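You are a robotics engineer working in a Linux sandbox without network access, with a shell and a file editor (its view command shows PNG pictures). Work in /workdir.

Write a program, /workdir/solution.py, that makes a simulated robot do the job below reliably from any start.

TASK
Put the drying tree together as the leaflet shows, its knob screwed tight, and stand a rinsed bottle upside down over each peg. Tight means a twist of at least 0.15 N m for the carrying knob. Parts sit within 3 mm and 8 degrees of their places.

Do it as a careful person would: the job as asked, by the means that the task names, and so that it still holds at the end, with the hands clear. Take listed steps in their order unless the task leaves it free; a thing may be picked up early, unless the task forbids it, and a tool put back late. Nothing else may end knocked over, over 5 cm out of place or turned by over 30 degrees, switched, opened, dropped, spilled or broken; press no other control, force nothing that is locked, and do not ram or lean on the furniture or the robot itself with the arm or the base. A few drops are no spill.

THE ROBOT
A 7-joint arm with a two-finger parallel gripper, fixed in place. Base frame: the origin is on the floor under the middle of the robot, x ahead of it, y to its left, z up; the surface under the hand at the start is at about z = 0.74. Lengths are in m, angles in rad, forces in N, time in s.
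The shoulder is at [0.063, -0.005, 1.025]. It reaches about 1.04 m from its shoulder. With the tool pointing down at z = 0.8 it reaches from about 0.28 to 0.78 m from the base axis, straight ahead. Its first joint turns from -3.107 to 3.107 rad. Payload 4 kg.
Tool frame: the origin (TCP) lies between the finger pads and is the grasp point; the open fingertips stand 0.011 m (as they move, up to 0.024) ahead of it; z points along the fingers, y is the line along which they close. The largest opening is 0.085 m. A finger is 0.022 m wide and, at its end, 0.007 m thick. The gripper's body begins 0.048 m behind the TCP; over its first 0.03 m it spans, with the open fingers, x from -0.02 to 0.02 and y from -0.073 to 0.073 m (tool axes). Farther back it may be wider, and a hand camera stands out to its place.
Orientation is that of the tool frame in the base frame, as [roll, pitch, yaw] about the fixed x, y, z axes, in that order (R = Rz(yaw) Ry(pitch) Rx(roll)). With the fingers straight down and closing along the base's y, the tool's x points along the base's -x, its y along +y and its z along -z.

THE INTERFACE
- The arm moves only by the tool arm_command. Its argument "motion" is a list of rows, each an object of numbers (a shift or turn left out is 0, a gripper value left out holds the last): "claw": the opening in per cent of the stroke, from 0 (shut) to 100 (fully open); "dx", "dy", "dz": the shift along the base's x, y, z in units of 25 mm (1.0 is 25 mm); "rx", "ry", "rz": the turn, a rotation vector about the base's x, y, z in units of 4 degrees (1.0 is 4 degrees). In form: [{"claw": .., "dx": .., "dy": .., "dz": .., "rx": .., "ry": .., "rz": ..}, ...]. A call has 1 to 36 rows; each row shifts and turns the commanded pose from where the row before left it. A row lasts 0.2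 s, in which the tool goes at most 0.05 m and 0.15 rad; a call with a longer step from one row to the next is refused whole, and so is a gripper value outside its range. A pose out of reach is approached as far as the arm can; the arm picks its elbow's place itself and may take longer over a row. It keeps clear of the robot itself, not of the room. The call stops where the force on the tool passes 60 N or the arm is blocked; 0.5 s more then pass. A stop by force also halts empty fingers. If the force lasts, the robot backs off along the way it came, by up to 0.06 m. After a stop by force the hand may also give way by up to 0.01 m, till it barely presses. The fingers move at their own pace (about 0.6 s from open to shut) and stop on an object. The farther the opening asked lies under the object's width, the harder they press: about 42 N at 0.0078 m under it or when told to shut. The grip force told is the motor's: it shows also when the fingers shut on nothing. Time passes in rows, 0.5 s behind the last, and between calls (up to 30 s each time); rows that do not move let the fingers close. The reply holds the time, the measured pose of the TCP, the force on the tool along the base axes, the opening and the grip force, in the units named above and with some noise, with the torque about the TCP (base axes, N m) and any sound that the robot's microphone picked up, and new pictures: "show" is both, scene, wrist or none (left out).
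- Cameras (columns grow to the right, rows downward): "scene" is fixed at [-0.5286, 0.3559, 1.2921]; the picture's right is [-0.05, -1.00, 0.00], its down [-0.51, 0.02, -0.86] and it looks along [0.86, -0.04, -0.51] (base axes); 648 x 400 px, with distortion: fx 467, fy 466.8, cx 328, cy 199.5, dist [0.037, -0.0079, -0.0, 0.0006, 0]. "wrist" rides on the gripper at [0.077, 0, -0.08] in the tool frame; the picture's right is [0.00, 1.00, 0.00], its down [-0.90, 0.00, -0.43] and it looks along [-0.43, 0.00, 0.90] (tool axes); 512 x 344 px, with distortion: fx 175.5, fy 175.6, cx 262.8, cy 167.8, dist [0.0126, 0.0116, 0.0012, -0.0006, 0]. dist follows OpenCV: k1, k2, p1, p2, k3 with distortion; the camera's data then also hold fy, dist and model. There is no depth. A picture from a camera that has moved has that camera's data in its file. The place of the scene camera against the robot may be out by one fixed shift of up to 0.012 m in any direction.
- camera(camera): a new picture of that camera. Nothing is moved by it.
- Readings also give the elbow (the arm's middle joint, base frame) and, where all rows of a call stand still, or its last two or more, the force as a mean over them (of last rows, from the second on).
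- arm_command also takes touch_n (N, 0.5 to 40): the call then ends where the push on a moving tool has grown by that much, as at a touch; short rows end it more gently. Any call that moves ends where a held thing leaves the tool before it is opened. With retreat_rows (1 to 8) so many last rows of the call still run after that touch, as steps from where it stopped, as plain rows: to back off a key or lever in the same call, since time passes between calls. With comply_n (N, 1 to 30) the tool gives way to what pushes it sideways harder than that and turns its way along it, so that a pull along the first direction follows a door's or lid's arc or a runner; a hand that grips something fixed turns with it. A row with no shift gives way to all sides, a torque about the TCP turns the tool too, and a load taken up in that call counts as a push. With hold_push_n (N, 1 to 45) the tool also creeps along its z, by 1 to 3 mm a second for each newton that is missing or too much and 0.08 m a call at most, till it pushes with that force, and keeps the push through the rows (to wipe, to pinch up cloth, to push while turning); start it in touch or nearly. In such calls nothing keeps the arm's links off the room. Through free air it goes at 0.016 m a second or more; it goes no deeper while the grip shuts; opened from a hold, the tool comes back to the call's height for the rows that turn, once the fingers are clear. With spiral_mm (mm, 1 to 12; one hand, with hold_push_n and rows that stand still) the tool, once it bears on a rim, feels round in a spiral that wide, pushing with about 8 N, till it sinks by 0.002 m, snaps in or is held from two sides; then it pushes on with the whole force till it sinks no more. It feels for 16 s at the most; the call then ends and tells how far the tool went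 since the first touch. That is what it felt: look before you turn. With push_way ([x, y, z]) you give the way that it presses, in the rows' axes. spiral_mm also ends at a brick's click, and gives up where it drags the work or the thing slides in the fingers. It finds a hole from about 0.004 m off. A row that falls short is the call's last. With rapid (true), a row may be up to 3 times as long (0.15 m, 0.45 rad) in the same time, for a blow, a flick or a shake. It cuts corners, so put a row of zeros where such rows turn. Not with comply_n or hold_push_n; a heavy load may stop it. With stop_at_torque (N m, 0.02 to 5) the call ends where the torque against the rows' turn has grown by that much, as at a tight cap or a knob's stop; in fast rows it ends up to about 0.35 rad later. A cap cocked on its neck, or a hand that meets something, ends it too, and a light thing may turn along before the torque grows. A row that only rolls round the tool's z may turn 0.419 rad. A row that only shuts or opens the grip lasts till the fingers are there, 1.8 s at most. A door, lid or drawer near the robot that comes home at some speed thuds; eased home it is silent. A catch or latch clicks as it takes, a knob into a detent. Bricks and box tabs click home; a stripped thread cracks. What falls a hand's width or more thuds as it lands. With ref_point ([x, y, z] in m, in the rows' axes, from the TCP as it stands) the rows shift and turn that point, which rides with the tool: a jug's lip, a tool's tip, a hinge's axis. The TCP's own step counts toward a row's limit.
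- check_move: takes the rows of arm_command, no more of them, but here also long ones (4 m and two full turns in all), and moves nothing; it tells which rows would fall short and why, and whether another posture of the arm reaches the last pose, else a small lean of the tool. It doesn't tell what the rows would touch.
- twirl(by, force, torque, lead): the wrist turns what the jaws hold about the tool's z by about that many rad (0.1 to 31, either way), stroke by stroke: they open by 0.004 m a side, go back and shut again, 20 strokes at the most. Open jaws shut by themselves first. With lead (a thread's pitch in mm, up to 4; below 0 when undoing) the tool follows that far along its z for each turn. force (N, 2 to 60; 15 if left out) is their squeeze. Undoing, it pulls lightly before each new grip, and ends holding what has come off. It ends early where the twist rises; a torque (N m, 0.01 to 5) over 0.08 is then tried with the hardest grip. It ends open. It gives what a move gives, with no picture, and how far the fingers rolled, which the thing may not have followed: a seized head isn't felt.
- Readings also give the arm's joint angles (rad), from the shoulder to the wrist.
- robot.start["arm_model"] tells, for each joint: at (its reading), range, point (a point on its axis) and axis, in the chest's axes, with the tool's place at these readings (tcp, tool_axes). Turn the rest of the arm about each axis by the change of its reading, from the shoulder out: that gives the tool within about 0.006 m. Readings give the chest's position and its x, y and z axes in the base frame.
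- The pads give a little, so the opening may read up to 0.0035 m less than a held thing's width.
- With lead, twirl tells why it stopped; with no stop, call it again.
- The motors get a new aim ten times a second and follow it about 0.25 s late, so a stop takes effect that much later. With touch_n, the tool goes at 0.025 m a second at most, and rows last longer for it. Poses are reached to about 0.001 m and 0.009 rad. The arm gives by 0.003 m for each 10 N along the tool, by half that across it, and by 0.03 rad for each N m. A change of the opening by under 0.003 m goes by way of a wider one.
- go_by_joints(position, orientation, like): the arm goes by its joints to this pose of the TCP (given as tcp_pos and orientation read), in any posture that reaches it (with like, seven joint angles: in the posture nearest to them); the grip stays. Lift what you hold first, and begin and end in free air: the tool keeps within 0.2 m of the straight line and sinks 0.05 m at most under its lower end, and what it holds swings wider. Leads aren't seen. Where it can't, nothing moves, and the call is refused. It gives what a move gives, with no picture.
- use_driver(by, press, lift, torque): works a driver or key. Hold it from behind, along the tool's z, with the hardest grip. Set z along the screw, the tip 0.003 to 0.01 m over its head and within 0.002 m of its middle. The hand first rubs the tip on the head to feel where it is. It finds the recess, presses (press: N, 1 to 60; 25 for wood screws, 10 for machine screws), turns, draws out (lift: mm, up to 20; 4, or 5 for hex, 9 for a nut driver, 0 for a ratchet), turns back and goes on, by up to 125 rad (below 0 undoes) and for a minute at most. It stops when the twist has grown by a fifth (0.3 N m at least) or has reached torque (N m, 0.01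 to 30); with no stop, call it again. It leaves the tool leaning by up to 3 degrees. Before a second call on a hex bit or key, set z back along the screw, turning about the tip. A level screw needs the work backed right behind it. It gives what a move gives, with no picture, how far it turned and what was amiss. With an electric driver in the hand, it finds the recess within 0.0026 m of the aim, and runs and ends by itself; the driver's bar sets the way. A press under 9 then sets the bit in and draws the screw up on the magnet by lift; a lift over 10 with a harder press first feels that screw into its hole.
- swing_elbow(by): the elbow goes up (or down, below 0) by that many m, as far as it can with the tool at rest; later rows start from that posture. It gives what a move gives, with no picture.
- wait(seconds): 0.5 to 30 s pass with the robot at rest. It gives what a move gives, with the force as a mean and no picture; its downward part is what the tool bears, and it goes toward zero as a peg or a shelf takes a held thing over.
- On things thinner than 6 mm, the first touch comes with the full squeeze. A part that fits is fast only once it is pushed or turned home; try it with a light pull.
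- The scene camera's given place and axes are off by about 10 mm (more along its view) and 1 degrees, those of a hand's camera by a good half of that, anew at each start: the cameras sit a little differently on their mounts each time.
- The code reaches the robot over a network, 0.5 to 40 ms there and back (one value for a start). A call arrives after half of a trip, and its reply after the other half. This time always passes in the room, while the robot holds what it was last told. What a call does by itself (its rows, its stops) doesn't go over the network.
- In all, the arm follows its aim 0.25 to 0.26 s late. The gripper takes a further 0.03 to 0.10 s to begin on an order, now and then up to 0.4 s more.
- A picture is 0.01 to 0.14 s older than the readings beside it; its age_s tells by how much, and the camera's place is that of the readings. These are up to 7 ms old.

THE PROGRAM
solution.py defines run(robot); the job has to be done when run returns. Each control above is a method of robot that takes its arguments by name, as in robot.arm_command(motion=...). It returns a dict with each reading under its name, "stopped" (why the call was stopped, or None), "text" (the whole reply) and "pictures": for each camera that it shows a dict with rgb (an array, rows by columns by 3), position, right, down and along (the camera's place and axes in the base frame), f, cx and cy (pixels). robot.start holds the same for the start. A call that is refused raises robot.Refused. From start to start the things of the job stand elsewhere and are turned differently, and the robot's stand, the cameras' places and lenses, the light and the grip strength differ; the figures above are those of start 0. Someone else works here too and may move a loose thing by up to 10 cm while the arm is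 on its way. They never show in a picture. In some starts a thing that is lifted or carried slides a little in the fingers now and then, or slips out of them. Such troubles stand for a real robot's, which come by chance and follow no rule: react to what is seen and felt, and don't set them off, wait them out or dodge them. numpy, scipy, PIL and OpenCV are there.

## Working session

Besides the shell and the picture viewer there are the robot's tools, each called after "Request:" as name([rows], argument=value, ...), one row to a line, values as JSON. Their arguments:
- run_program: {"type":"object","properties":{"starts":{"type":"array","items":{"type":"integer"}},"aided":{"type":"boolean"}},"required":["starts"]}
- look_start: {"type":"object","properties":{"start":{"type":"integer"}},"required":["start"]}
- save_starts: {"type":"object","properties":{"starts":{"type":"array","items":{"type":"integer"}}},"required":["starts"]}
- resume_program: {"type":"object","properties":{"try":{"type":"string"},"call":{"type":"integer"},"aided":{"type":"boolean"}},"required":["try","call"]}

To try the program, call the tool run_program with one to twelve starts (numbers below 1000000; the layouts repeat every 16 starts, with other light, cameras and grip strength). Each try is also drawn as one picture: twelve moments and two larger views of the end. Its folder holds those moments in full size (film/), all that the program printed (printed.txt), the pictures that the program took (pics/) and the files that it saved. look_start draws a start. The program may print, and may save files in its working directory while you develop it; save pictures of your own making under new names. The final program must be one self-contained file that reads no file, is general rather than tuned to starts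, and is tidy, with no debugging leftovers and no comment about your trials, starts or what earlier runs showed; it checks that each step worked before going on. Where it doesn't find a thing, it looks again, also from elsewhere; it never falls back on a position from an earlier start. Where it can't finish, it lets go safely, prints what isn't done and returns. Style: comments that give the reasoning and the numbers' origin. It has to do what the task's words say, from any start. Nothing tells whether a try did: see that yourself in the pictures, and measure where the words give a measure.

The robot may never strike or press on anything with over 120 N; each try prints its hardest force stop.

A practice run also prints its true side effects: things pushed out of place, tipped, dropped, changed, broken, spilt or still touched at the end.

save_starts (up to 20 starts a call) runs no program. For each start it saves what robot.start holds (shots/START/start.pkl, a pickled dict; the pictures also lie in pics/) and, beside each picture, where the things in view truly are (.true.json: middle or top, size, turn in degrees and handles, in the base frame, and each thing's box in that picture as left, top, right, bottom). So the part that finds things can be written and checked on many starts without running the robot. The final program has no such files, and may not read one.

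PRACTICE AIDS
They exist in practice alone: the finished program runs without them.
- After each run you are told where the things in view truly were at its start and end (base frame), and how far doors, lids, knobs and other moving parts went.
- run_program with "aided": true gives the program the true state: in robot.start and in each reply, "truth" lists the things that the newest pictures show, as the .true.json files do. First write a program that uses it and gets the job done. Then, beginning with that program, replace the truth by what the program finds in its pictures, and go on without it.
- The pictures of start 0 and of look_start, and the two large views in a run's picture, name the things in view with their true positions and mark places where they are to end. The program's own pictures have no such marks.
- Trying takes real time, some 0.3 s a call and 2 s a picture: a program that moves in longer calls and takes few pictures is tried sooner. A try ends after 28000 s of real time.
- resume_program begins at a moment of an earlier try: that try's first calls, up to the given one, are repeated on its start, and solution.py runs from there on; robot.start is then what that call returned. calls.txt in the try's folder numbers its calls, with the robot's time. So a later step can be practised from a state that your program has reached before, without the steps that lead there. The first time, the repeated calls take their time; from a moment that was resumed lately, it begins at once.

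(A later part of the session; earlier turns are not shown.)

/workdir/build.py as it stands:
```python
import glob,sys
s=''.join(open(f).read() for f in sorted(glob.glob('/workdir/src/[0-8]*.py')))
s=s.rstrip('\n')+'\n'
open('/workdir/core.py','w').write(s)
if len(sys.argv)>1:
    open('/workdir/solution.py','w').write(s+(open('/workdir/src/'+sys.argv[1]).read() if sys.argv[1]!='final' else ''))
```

Request:
run_program(starts=[3,5,8,2,6,13,500024,500055,8071,500062,500063,500159], aided=true)

```text
start 3: the program ran to its end; ended at 1348 s after 556 calls; force stops 0; side effects: none; picture: runs/031_start3/film.png
truly, at the start (base frame, m): drip dish middle [0.302, 0.338, 0.821], turned -44.0 degrees; large peg star middle [0.225, 0.753, 0.771], turned 129.0 degrees; spacer sleeve middle [0.475, 0.295, 0.775], turned -66.0 degrees; small peg star middle [0.377, 0.608, 0.771], turned -82.0 degrees; rinsed bottle middle [0.042, 0.59, 0.764], turned -46.0 degrees; rinsed bottle middle [0.084, 0.547, 0.764], turned -46.0 degrees; rinsed bottle middle [0.125, 0.503, 0.764], turned -46.0 degrees; rinsed bottle middle [0.167, 0.46, 0.764], turned -46.0 degrees; rinsed bottle middle [0.434, 0.193, 0.764], turned -47.0 degrees; rinsed bottle middle [0.474, 0.149, 0.764], turned -47.0 degrees; rinsed bottle middle [0.515, 0.105, 0.764], turned -47.0 degrees; rinsed bottle middle [0.556, 0.061, 0.764], turned -47.0 degrees; carrying knob middle [0.425, 0.48, 0.774], turned -155.0 degrees; bottle tray middle [0.495, 0.127, 0.747], turned -47.0 degrees; bottle tray middle [0.104, 0.525, 0.747], turned -46.0 degrees; drying tree leaflet middle [0.659, 0.308, 0.873], turned -45.0 degrees
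truly, at the end (base frame, m): drip dish middle [0.302, 0.338, 0.821], turned -44.0 degrees; large peg star middle [0.302, 0.338, 0.793], turned 47.0 degrees; spacer sleeve middle [0.302, 0.338, 0.827], turned -44.0 degrees; small peg star middle [0.302, 0.338, 0.893], turned -133.0 degrees; rinsed bottle middle [0.3, 0.423, 0.825], turned -114.0 degrees; rinsed bottle middle [0.387, 0.34, 0.825], turned 19.0 degrees; rinsed bottle middle [0.305, 0.254, 0.825], turned 55.0 degrees; rinsed bottle middle [0.331, 0.371, 0.925], turned 72.0 degrees; rinsed bottle middle [0.333, 0.308, 0.925], turned 8.0 degrees; rinsed bottle middle [0.272, 0.367, 0.925], turned -142.0 degrees; rinsed bottle middle [0.272, 0.308, 0.925], turned 7.0 degrees; rinsed bottle middle [0.215, 0.336, 0.825], turned -134.0 degrees; carrying knob middle [0.302, 0.338, 0.921], turned 144.0 degrees; bottle tray middle [0.495, 0.127, 0.747], turned -47.0 degrees; drying tree leaflet middle [0.659, 0.308, 0.873], turned -45.0 degrees
[79] Trouble: the large peg star caught 123 mm over its seat
[295] Trouble: the bottle caught 53 mm over its seat
real 1771s, sim 1348s, 556 calls
[556] The tree and its bottles are up.

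start 5: the program ran to its end; ended at 1149 s after 511 calls; force stops 0; side effects: none; picture: runs/031_start5/film.png
truly, at the start (base frame, m): drip dish middle [0.416, -0.015, 0.821], turned -92.0 degrees; large peg star middle [0.586, 0.366, 0.771], turned -93.0 degrees; spacer sleeve middle [0.605, -0.012, 0.775], turned -25.0 degrees; small peg star middle [0.652, 0.191, 0.771], turned 86.0 degrees; rinsed bottle middle [0.385, 0.401, 0.764], turned -100.0 degrees; rinsed bottle middle [0.375, 0.341, 0.764], turned -100.0 degrees; rinsed bottle middle [0.365, 0.282, 0.764], turned -100.0 degrees; rinsed bottle middle [0.355, 0.223, 0.764], turned -100.0 degrees; rinsed bottle middle [0.386, -0.19, 0.764], turned -88.0 degrees; rinsed bottle middle [0.389, -0.25, 0.764], turned -88.0 degrees; rinsed bottle middle [0.391, -0.31, 0.764], turned -88.0 degrees; rinsed bottle middle [0.393, -0.37, 0.764], turned -88.0 degrees; carrying knob middle [0.505, -0.25, 0.774], turned -80.0 degrees; bottle tray middle [0.37, 0.312, 0.747], turned -100.0 degrees; strainer cup middle [0.345, 0.605, 0.771], turned -90.0 degrees; tap spigot middle [0.41, 0.605, 0.774], turned -90.0 degrees
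truly, at the end (base frame, m): drip dish middle [0.417, -0.015, 0.821], turned -92.0 degrees; large peg star middle [0.417, -0.015, 0.793], turned -90.0 degrees; spacer sleeve middle [0.418, -0.015, 0.827], turned -1.0 degrees; small peg star middle [0.418, -0.015, 0.893], turned 89.0 degrees; rinsed bottle middle [0.478, -0.076, 0.825], turned -6.0 degrees; rinsed bottle middle [0.356, 0.046, 0.825], turned -162.0 degrees; rinsed bottle middle [0.461, -0.014, 0.925], turned 175.0 degrees; rinsed bottle middle [0.417, 0.03, 0.925], turned -156.0 degrees; rinsed bottle middle [0.415, -0.06, 0.925], turned -31.0 degrees; rinsed bottle middle [0.374, -0.015, 0.925], turned -39.0 degrees; rinsed bottle middle [0.357, -0.076, 0.825], turned -24.0 degrees; rinsed bottle middle [0.479, 0.046, 0.825], turned -160.0 degrees; carrying knob middle [0.417, -0.015, 0.921], turned -58.0 degrees; bottle tray middle [0.37, 0.314, 0.747], turned -99.0 degrees; strainer cup middle [0.345, 0.605, 0.771], turned -90.0 degrees; tap spigot middle [0.41, 0.605, 0.774], turned -90.0 degrees
[103] Trouble: the spacer sleeve caught 93 mm over its seat
[395] Trouble: the bottle caught 54 mm over its seat
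real 1694s, sim 1149s, 511 calls
[511] The tree and its bottles are up.

start 8: the program ran to its end; ended at 1131 s after 472 calls; force stops 0; side effects: none; picture: runs/031_start8/film.png
truly, at the start (base frame, m): drip dish middle [0.317, 0.395, 0.821], turned -44.0 degrees; large peg star middle [0.189, 0.76, 0.771], turned -44.0 degrees; spacer sleeve middle [0.489, 0.332, 0.775], turned 81.0 degrees; small peg star middle [0.335, 0.661, 0.771], turned -19.0 degrees; rinsed bottle middle [0.041, 0.633, 0.764], turned -49.0 degrees; rinsed bottle middle [0.08, 0.587, 0.764], turned -49.0 degrees; rinsed bottle middle [0.119, 0.542, 0.764], turned -49.0 degrees; rinsed bottle middle [0.158, 0.496, 0.764], turned -49.0 degrees; rinsed bottle middle [0.408, 0.235, 0.764], turned -45.0 degrees; rinsed bottle middle [0.451, 0.192, 0.764], turned -45.0 degrees; rinsed bottle middle [0.493, 0.15, 0.764], turned -45.0 degrees; rinsed bottle middle [0.536, 0.108, 0.764], turned -45.0 degrees; carrying knob middle [0.4, 0.526, 0.774], turned 133.0 degrees; bottle tray middle [0.472, 0.171, 0.747], turned -45.0 degrees; drying tree leaflet middle [0.703, 0.342, 0.873], turned -44.0 degrees; bottle tray middle [0.099, 0.565, 0.747], turned -49.0 degrees
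truly, at the end (base frame, m): drip dish middle [0.317, 0.395, 0.821], turned -44.0 degrees; large peg star middle [0.317, 0.395, 0.793], turned -43.0 degrees; spacer sleeve middle [0.317, 0.395, 0.827], turned 139.0 degrees; small peg star middle [0.317, 0.395, 0.893], turned -44.0 degrees; rinsed bottle middle [0.316, 0.481, 0.825], turned -118.0 degrees; rinsed bottle middle [0.318, 0.309, 0.825], turned 8.0 degrees; rinsed bottle middle [0.231, 0.392, 0.825], turned -126.0 degrees; rinsed bottle middle [0.348, 0.365, 0.925], turned 21.0 degrees; rinsed bottle middle [0.286, 0.427, 0.925], turned -126.0 degrees; rinsed bottle middle [0.287, 0.364, 0.925], turned -1.0 degrees; rinsed bottle middle [0.348, 0.427, 0.925], turned -7.0 degrees; carrying knob middle [0.317, 0.395, 0.921], turned 127.0 degrees; bottle tray middle [0.471, 0.172, 0.747], turned -45.0 degrees
[122] Trouble: the small peg star caught 22 mm over its seat
[146] Trouble: the small peg star is no longer where it was
[284] Trouble: the dish is no longer where it was
real 1648s, sim 1131s, 472 calls
[472] The tree and its bottles are up.

start 2: the program ran to its end; ended at 1295 s after 558 calls; force stops 0; side effects: none; picture: runs/031_start2/film.png
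truly, at the start (base frame, m): drip dish middle [0.402, 0.081, 0.821], turned 174.0 degrees; large peg star middle [0.577, 0.461, 0.771], turned 156.0 degrees; spacer sleeve middle [0.581, 0.059, 0.775], turned -7.0 degrees; small peg star middle [0.619, 0.241, 0.771], turned 162.0 degrees; rinsed bottle middle [0.371, 0.469, 0.764], turned -87.0 degrees; rinsed bottle middle [0.375, 0.409, 0.764], turned -87.0 degrees; rinsed bottle middle [0.377, 0.349, 0.764], turned -87.0 degrees; rinsed bottle middle [0.38, 0.289, 0.764], turned -87.0 degrees; rinsed bottle middle [0.376, -0.157, 0.764], turned -72.0 degrees; rinsed bottle middle [0.394, -0.214, 0.764], turned -72.0 degrees; rinsed bottle middle [0.413, -0.271, 0.764], turned -72.0 degrees; rinsed bottle middle [0.431, -0.328, 0.764], turned -72.0 degrees; carrying knob middle [0.678, 0.12, 0.774], turned 165.0 degrees; drying tree leaflet middle [0.641, -0.205, 0.873], turned -90.0 degrees; bottle tray middle [0.404, -0.243, 0.747], turned -72.0 degrees
truly, at the end (base frame, m): drip dish middle [0.401, 0.081, 0.821], turned 174.0 degrees; large peg star middle [0.401, 0.081, 0.793], turned 174.0 degrees; spacer sleeve middle [0.401, 0.081, 0.827], turned -6.0 degrees; small peg star middle [0.402, 0.08, 0.893], turned -96.0 degrees; rinsed bottle middle [0.468, 0.136, 0.825], turned -170.0 degrees; rinsed bottle middle [0.335, 0.028, 0.825], turned 3.0 degrees; rinsed bottle middle [0.345, 0.146, 0.825], turned -156.0 degrees; rinsed bottle middle [0.357, 0.085, 0.925], turned -156.0 degrees; rinsed bottle middle [0.396, 0.037, 0.925], turned -6.0 degrees; rinsed bottle middle [0.407, 0.125, 0.925], turned -166.0 degrees; rinsed bottle middle [0.445, 0.076, 0.925], turned 20.0 degrees; rinsed bottle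 middle [0.455, 0.016, 0.825], turned -1.0 degrees; carrying knob middle [0.401, 0.081, 0.921], turned 111.0 degrees; drying tree leaflet middle [0.641, -0.205, 0.873], turned -90.0 degrees; bottle tray middle [0.404, -0.244, 0.747], turned -72.0 degrees
[95] Trouble: the dish is no longer where it was
[180] Trouble: the drip dish was not found
[268] Trouble: the carrying knob caught 9 mm over its seat
real 1847s, sim 1295s, 558 calls
[558] The tree and its bottles are up.

start 6: the program ran to its end; ended at 1172 s after 508 calls; force stops 0; side effects: none; picture: runs/031_start6/film.png
truly, at the start (base frame, m): drip dish middle [0.346, 0.467, 0.821], turned -45.0 degrees; large peg star middle [0.294, 0.777, 0.771], turned -96.0 degrees; spacer sleeve middle [0.504, 0.39, 0.775], turned 72.0 degrees; small peg star middle [0.468, 0.651, 0.771], turned -64.0 degrees; rinsed bottle middle [0.064, 0.708, 0.764], turned -58.0 degrees; rinsed bottle middle [0.095, 0.657, 0.764], turned -58.0 degrees; rinsed bottle middle [0.127, 0.606, 0.764], turned -58.0 degrees; rinsed bottle middle [0.158, 0.555, 0.764], turned -58.0 degrees; rinsed bottle middle [0.431, 0.29, 0.764], turned -44.0 degrees; rinsed bottle middle [0.474, 0.248, 0.764], turned -44.0 degrees; rinsed bottle middle [0.517, 0.207, 0.764], turned -44.0 degrees; rinsed bottle middle [0.56, 0.165, 0.764], turned -44.0 degrees; carrying knob middle [0.656, 0.088, 0.774], turned -161.0 degrees; bottle tray middle [0.495, 0.228, 0.747], turned -44.0 degrees; drying tree leaflet middle [0.704, 0.414, 0.873], turned -45.0 degrees
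truly, at the end (base frame, m): drip dish middle [0.346, 0.467, 0.821], turned -45.0 degrees; large peg star middle [0.346, 0.467, 0.793], turned -48.0 degrees; spacer sleeve middle [0.346, 0.467, 0.827], turned 131.0 degrees; small peg star middle [0.346, 0.467, 0.893], turned 41.0 degrees; rinsed bottle middle [0.342, 0.381, 0.825], turned -13.0 degrees; rinsed bottle middle [0.352, 0.552, 0.825], turned -118.0 degrees; rinsed bottle middle [0.432, 0.461, 0.825], turned 24.0 degrees; rinsed bottle middle [0.261, 0.472, 0.825], turned -114.0 degrees; rinsed bottle middle [0.375, 0.433, 0.925], turned 16.0 degrees; rinsed bottle middle [0.317, 0.5, 0.925], turned -110.0 degrees; rinsed bottle middle [0.312, 0.437, 0.925], turned -5.0 degrees; rinsed bottle middle [0.378, 0.495, 0.925], turned -50.0 degrees; carrying knob middle [0.346, 0.467, 0.921], turned -111.0 degrees; bottle tray middle [0.496, 0.227, 0.747], turned -44.0 degrees; drying tree leaflet middle [0.704, 0.414, 0.873], turned -45.0 degrees
[34] Trouble: the large peg star is no longer where it was
[51] Trouble: the large peg star slipped out of the fingers
[69] Trouble: the dish is no longer where it was
[179] Trouble: the small peg star caught 22 mm over its seat
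[203] Trouble: the small peg star is no longer where it was
real 1671s, sim 1172s, 508 calls
[508] The tree and its bottles are up.

start 13: the program ran to its end; ended at 1155 s after 489 calls; force stops 0; side effects: none; picture: runs/031_start13/film.png
truly, at the start (base frame, m): drip dish middle [0.398, -0.033, 0.821], turned -90.0 degrees; large peg star middle [0.583, 0.294, 0.771], turned -46.0 degrees; spacer sleeve middle [0.504, -0.185, 0.775], turned -172.0 degrees; small peg star middle [0.611, 0.038, 0.771], turned 13.0 degrees; rinsed bottle middle [0.347, 0.383, 0.764], turned -90.0 degrees; rinsed bottle middle [0.348, 0.323, 0.764], turned -90.0 degrees; rinsed bottle middle [0.348, 0.263, 0.764], turned -90.0 degrees; rinsed bottle middle [0.349, 0.203, 0.764], turned -90.0 degrees; rinsed bottle middle [0.368, -0.21, 0.764], turned -90.0 degrees; rinsed bottle middle [0.368, -0.27, 0.764], turned -90.0 degrees; rinsed bottle middle [0.368, -0.33, 0.764], turned -90.0 degrees; rinsed bottle middle [0.368, -0.39, 0.764], turned -90.0 degrees; carrying knob middle [0.488, -0.36, 0.774], turned 62.0 degrees; bottle tray middle [0.348, 0.293, 0.747], turned -90.0 degrees
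truly, at the end (base frame, m): drip dish middle [0.398, -0.033, 0.821], turned -90.0 degrees; large peg star middle [0.399, -0.033, 0.793], turned -90.0 degrees; spacer sleeve middle [0.398, -0.033, 0.827], turned 178.0 degrees; small peg star middle [0.398, -0.033, 0.893], turned -2.0 degrees; rinsed bottle middle [0.339, 0.028, 0.825], turned -176.0 degrees; rinsed bottle middle [0.338, -0.095, 0.825], turned -6.0 degrees; rinsed bottle middle [0.354, -0.031, 0.925], turned -144.0 degrees; rinsed bottle middle [0.399, 0.012, 0.925], turned -153.0 degrees; rinsed bottle middle [0.397, -0.077, 0.925], turned -33.0 degrees; rinsed bottle middle [0.442, -0.035, 0.925], turned 154.0 degrees; rinsed bottle middle [0.46, 0.026, 0.825], turned 177.0 degrees; rinsed bottle middle [0.459, -0.096, 0.825], turned -16.0 degrees; carrying knob middle [0.398, -0.033, 0.921], turned 32.0 degrees; bottle tray middle [0.348, 0.292, 0.747], turned -90.0 degrees
[67] Trouble: the dish is no longer where it was
[161] Trouble: the carrying knob caught 8 mm over its seat
real 1691s, sim 1155s, 489 calls
[489] The tree and its bottles are up.

start 500024: the program ran to its end; ended at 909 s after 374 calls; force stops 0; side effects: none; picture: runs/031_start500024/film.png
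truly, at the start (base frame, m): drip dish middle [0.317, 0.395, 0.821], turned -44.0 degrees; large peg star middle [0.189, 0.76, 0.771], turned -44.0 degrees; spacer sleeve middle [0.489, 0.332, 0.775], turned 81.0 degrees; small peg star middle [0.335, 0.661, 0.771], turned -19.0 degrees; rinsed bottle middle [0.041, 0.633, 0.764], turned -49.0 degrees; rinsed bottle middle [0.08, 0.587, 0.764], turned -49.0 degrees; rinsed bottle middle [0.119, 0.542, 0.764], turned -49.0 degrees; rinsed bottle middle [0.158, 0.496, 0.764], turned -49.0 degrees; rinsed bottle middle [0.408, 0.235, 0.764], turned -45.0 degrees; rinsed bottle middle [0.451, 0.192, 0.764], turned -45.0 degrees; rinsed bottle middle [0.493, 0.15, 0.764], turned -45.0 degrees; carrying knob middle [0.4, 0.526, 0.774], turned 133.0 degrees; bottle tray middle [0.099, 0.565, 0.747], turned -49.0 degrees; strainer cup middle [-0.148, 0.778, 0.771], turned -45.0 degrees
truly, at the end (base frame, m): drip dish middle [0.317, 0.395, 0.821], turned -44.0 degrees; large peg star middle [0.317, 0.395, 0.793], turned -46.0 degrees; spacer sleeve middle [0.317, 0.395, 0.827], turned 135.0 degrees; small peg star middle [0.317, 0.395, 0.893], turned -45.0 degrees; rinsed bottle middle [0.317, 0.482, 0.825], turned -123.0 degrees; rinsed bottle middle [0.317, 0.309, 0.825], turned 6.0 degrees; rinsed bottle middle [0.232, 0.396, 0.825], turned -121.0 degrees; rinsed bottle middle [0.348, 0.363, 0.925], turned 19.0 degrees; rinsed bottle middle [0.286, 0.426, 0.925], turned -132.0 degrees; rinsed bottle middle [0.286, 0.363, 0.925], turned -2.0 degrees; rinsed bottle middle [0.349, 0.424, 0.925], turned 66.0 degrees; carrying knob middle [0.317, 0.395, 0.921], turned 117.0 degrees; bottle tray middle [0.1, 0.564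, 0.747], turned -49.0 degrees
real 1325s, sim 909s, 374 calls
[374] The tree and its bottles are up.

start 500055: the program ran to its end; ended at 1050 s after 417 calls; force stops 0; side effects: none; picture: runs/031_start500055/film.png
truly, at the start (base frame, m): drip dish middle [0.453, 0.361, 0.821], turned -45.0 degrees; large peg star middle [0.283, 0.715, 0.771], turned -144.0 degrees; spacer sleeve middle [0.726, -0.032, 0.775], turned -101.0 degrees; small peg star middle [0.477, 0.59, 0.771], turned 22.0 degrees; rinsed bottle middle [0.109, 0.611, 0.764], turned -46.0 degrees; rinsed bottle middle [0.151, 0.568, 0.764], turned -46.0 degrees; rinsed bottle middle [0.192, 0.524, 0.764], turned -46.0 degrees; rinsed bottle middle [0.234, 0.481, 0.764], turned -46.0 degrees; rinsed bottle middle [0.522, 0.187, 0.764], turned -47.0 degrees; rinsed bottle middle [0.563, 0.143, 0.764], turned -47.0 degrees; rinsed bottle middle [0.603, 0.099, 0.764], turned -47.0 degrees; rinsed bottle middle [0.644, 0.055, 0.764], turned -47.0 degrees; carrying knob middle [0.7, 0.189, 0.774], turned -1.0 degrees; bottle tray middle [0.583, 0.121, 0.747], turned -47.0 degrees
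truly, at the end (base frame, m): drip dish middle [0.453, 0.361, 0.821], turned -45.0 degrees; large peg star middle [0.453, 0.361, 0.793], turned -134.0 degrees; spacer sleeve middle [0.453, 0.361, 0.827], turned -44.0 degrees; small peg star middle [0.453, 0.361, 0.893], turned 46.0 degrees; rinsed bottle middle [0.539, 0.363, 0.825], turned 32.0 degrees; rinsed bottle middle [0.452, 0.446, 0.825], turned -120.0 degrees; rinsed bottle middle [0.485, 0.392, 0.925], turned -76.0 degrees; rinsed bottle middle [0.484, 0.331, 0.925], turned 7.0 degrees; rinsed bottle middle [0.422, 0.391, 0.925], turned -96.0 degrees; rinsed bottle middle [0.422, 0.33, 0.925], turned -17.0 degrees; rinsed bottle middle [0.455, 0.276, 0.825], turned -5.0 degrees; rinsed bottle middle [0.367, 0.358, 0.825], turned -95.0 degrees; carrying knob middle [0.453, 0.361, 0.921], turned 20.0 degrees; bottle tray middle [0.583, 0.121, 0.747], turned -47.0 degrees
real 1528s, sim 1050s, 417 calls
[417] The tree and its bottles are up.

start 8071: the program ran to its end; ended at 915 s after 377 calls; force stops 0; side effects: none; picture: runs/031_start8071/film.png
truly, at the start (base frame, m): drip dish middle [0.453, 0.361, 0.821], turned -45.0 degrees; large peg star middle [0.283, 0.715, 0.771], turned -144.0 degrees; spacer sleeve middle [0.726, -0.032, 0.775], turned -101.0 degrees; small peg star middle [0.477, 0.59, 0.771], turned 22.0 degrees; rinsed bottle middle [0.109, 0.611, 0.764], turned -46.0 degrees; rinsed bottle middle [0.151, 0.568, 0.764], turned -46.0 degrees; rinsed bottle middle [0.192, 0.524, 0.764], turned -46.0 degrees; rinsed bottle middle [0.234, 0.481, 0.764], turned -46.0 degrees; rinsed bottle middle [0.522, 0.187, 0.764], turned -47.0 degrees; rinsed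 bottle middle [0.563, 0.143, 0.764], turned -47.0 degrees; rinsed bottle middle [0.603, 0.099, 0.764], turned -47.0 degrees; rinsed bottle middle [0.644, 0.055, 0.764], turned -47.0 degrees; carrying knob middle [0.7, 0.189, 0.774], turned -1.0 degrees; bottle tray middle [0.172, 0.546, 0.747], turned -46.0 degrees
truly, at the end (base frame, m): drip dish middle [0.453, 0.361, 0.821], turned -45.0 degrees; large peg star middle [0.453, 0.361, 0.793], turned -134.0 degrees; spacer sleeve middle [0.452, 0.361, 0.827], turned -44.0 degrees; small peg star middle [0.452, 0.361, 0.893], turned 46.0 degrees; rinsed bottle middle [0.539, 0.362, 0.825], turned 20.0 degrees; rinsed bottle middle [0.368, 0.359, 0.825], turned -115.0 degrees; rinsed bottle middle [0.48, 0.393, 0.925], turned -68.0 degrees; rinsed bottle middle [0.483, 0.33, 0.925], turned 6.0 degrees; rinsed bottle middle [0.419, 0.393, 0.925], turned -105.0 degrees; rinsed bottle middle [0.42, 0.33, 0.925], turned 12.0 degrees; rinsed bottle middle [0.454, 0.275, 0.825], turned -8.0 degrees; rinsed bottle middle [0.452, 0.447, 0.825], turned -118.0 degrees; carrying knob middle [0.453, 0.361, 0.921], turned -24.0 degrees; bottle tray middle [0.173, 0.544, 0.747], turned -47.0 degrees
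real 1363s, sim 915s, 377 calls
[377] The tree and its bottles are up.

start 500062: the program ran to its end; ended at 921 s after 373 calls; force stops 0; side effects: none; picture: runs/031_start500062/film.png
truly, at the start (base frame, m): drip dish middle [0.344, 0.436, 0.821], turned -42.0 degrees; large peg star middle [0.213, 0.833, 0.771], turned 85.0 degrees; spacer sleeve middle [0.642, 0.255, 0.775], turned 78.0 degrees; small peg star middle [0.457, 0.69, 0.771], turned 176.0 degrees; rinsed bottle middle [0.018, 0.72, 0.764], turned -52.0 degrees; rinsed bottle middle [0.055, 0.673, 0.764], turned -52.0 degrees; rinsed bottle middle [0.092, 0.626, 0.764], turned -52.0 degrees; rinsed bottle middle [0.129, 0.579, 0.764], turned -52.0 degrees; rinsed bottle middle [0.473, 0.267, 0.764], turned -50.0 degrees; rinsed bottle middle [0.511, 0.221, 0.764], turned -50.0 degrees; rinsed bottle middle [0.55, 0.175, 0.764], turned -50.0 degrees; rinsed bottle middle [0.588, 0.13, 0.764], turned -50.0 degrees; carrying knob middle [0.579, 0.335, 0.774], turned 26.0 degrees; bottle tray middle [0.073, 0.65, 0.747], turned -52.0 degrees
truly, at the end (base frame, m): drip dish middle [0.344, 0.435, 0.821], turned -42.0 degrees; large peg star middle [0.344, 0.434, 0.793], turned 137.0 degrees; spacer sleeve middle [0.345, 0.435, 0.827], turned 137.0 degrees; small peg star middle [0.345, 0.435, 0.893], turned 137.0 degrees; rinsed bottle middle [0.347, 0.349, 0.825], turned 2.0 degrees; rinsed bottle middle [0.341, 0.52, 0.825], turned -117.0 degrees; rinsed bottle middle [0.43, 0.438, 0.825], turned 47.0 degrees; rinsed bottle middle [0.258, 0.43, 0.825], turned -123.0 degrees; rinsed bottle middle [0.375, 0.404, 0.925], turned 15.0 degrees; rinsed bottle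 middle [0.313, 0.465, 0.925], turned -120.0 degrees; rinsed bottle middle [0.374, 0.466, 0.925], turned -43.0 degrees; rinsed bottle middle [0.313, 0.403, 0.925], turned 15.0 degrees; carrying knob middle [0.344, 0.435, 0.921], turned 27.0 degrees; bottle tray middle [0.073, 0.65, 0.747], turned -52.0 degrees
real 1325s, sim 921s, 373 calls
[373] The tree and its bottles are up.

start 500063: the program ran to its end; ended at 974 s after 415 calls; force stops 0; side effects: none; picture: runs/031_start500063/film.png
truly, at the start (base frame, m): drip dish middle [0.403, -0.131, 0.821], turned -86.0 degrees; large peg star middle [0.624, 0.261, 0.771], turned -76.0 degrees; spacer sleeve middle [0.488, -0.352, 0.775], turned 72.0 degrees; small peg star middle [0.625, 0.065, 0.771], turned -180.0 degrees; rinsed bottle middle [0.422, 0.249, 0.764], turned -88.0 degrees; rinsed bottle middle [0.424, 0.189, 0.764], turned -88.0 degrees; rinsed bottle middle [0.426, 0.129, 0.764], turned -88.0 degrees; rinsed bottle middle [0.428, 0.069, 0.764], turned -88.0 degrees; rinsed bottle middle [0.368, -0.31, 0.764], turned -90.0 degrees; rinsed bottle middle [0.368, -0.37, 0.764], turned -90.0 degrees; rinsed bottle middle [0.368, -0.43, 0.764], turned -90.0 degrees; rinsed bottle middle [0.368, -0.49, 0.764], turned -90.0 degrees; carrying knob middle [0.323, -0.593, 0.774], turned 170.0 degrees; bottle tray middle [0.425, 0.159, 0.747], turned -88.0 degrees; drying tree leaflet middle [0.641, -0.405, 0.873], turned -90.0 degrees
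truly, at the end (base frame, m): drip dish middle [0.403, -0.131, 0.821], turned -86.0 degrees; large peg star middle [0.403, -0.131, 0.793], turned -85.0 degrees; spacer sleeve middle [0.403, -0.131, 0.827], turned 96.0 degrees; small peg star middle [0.402, -0.131, 0.893], turned -175.0 degrees; rinsed bottle middle [0.349, -0.196, 0.825], turned -30.0 degrees; rinsed bottle middle [0.358, -0.135, 0.925], turned -23.0 degrees; rinsed bottle middle [0.407, -0.175, 0.925], turned -14.0 degrees; rinsed bottle middle [0.397, -0.087, 0.925], turned -157.0 degrees; rinsed bottle middle [0.446, -0.126, 0.925], turned 153.0 degrees; rinsed bottle middle [0.457, -0.066, 0.825], turned 171.0 degrees; rinsed bottle middle [0.336, -0.076, 0.825], turned 165.0 degrees; rinsed bottle middle [0.469, -0.186, 0.825], turned -19.0 degrees; carrying knob middle [0.403, -0.131, 0.921], turned 178.0 degrees; bottle tray middle [0.424, 0.161, 0.747], turned -88.0 degrees
real 1432s, sim 974s, 415 calls
[415] The tree and its bottles are up.

start 500159: the program ran to its end; ended at 906 s after 384 calls; force stops 0; side effects: none; picture: runs/031_start500159/film.png
truly, at the start (base frame, m): drip dish middle [0.403, -0.131, 0.821], turned -86.0 degrees; large peg star middle [0.624, 0.261, 0.771], turned -76.0 degrees; spacer sleeve middle [0.488, -0.352, 0.775], turned 72.0 degrees; small peg star middle [0.625, 0.065, 0.771], turned -180.0 degrees; rinsed bottle middle [0.422, 0.249, 0.764], turned -88.0 degrees; rinsed bottle middle [0.424, 0.189, 0.764], turned -88.0 degrees; rinsed bottle middle [0.426, 0.129, 0.764], turned -88.0 degrees; rinsed bottle middle [0.428, 0.069, 0.764], turned -88.0 degrees; rinsed bottle middle [0.368, -0.31, 0.764], turned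 -90.0 degrees; rinsed bottle middle [0.368, -0.37, 0.764], turned -90.0 degrees; rinsed bottle middle [0.368, -0.43, 0.764], turned -90.0 degrees; rinsed bottle middle [0.368, -0.49, 0.764], turned -90.0 degrees; carrying knob middle [0.323, -0.593, 0.774], turned 170.0 degrees; drying tree leaflet middle [0.641, -0.405, 0.873], turned -90.0 degrees; bottle tray middle [0.368, -0.4, 0.747], turned -90.0 degrees; bottle tray middle [0.425, 0.159, 0.747], turned -88.0 degrees
truly, at the end (base frame, m): drip dish middle [0.403, -0.131, 0.821], turned -86.0 degrees; large peg star middle [0.403, -0.131, 0.793], turned -84.0 degrees; spacer sleeve middle [0.403, -0.131, 0.827], turned 94.0 degrees; small peg star middle [0.404, -0.131, 0.893], turned -175.0 degrees; rinsed bottle middle [0.351, -0.198, 0.825], turned -29.0 degrees; rinsed bottle middle [0.36, -0.135, 0.925], turned -25.0 degrees; rinsed bottle middle [0.409, -0.177, 0.925], turned -17.0 degrees; rinsed bottle middle [0.4, -0.088, 0.925], turned -161.0 degrees; rinsed bottle middle [0.447, -0.127, 0.925], turned -56.0 degrees; rinsed bottle middle [0.458, -0.065, 0.825], turned 162.0 degrees; rinsed bottle middle [0.336, -0.076, 0.825], turned 169.0 degrees; rinsed bottle middle [0.47, -0.187, 0.825], turned -18.0 degrees; carrying knob middle [0.403, -0.131, 0.921], turned 134.0 degrees; drying tree leaflet middle [0.641, -0.405, 0.873], turned -90.0 degrees; bottle tray middle [0.368, -0.4, 0.747], turned -90.0 degrees
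real 1323s, sim 906s, 384 calls
[384] The tree and its bottles are up.
```

```bash
cd /workdir && cp -r src src_v8 && python3 build.py final && python3 lint.py; awk 'length>100' solution.py | head; wc -l solution.py; grep -n -i "truth\|pickle\|open(" solution.py | head
```

```text
undefined []
2058 lines
2058 solution.py
```

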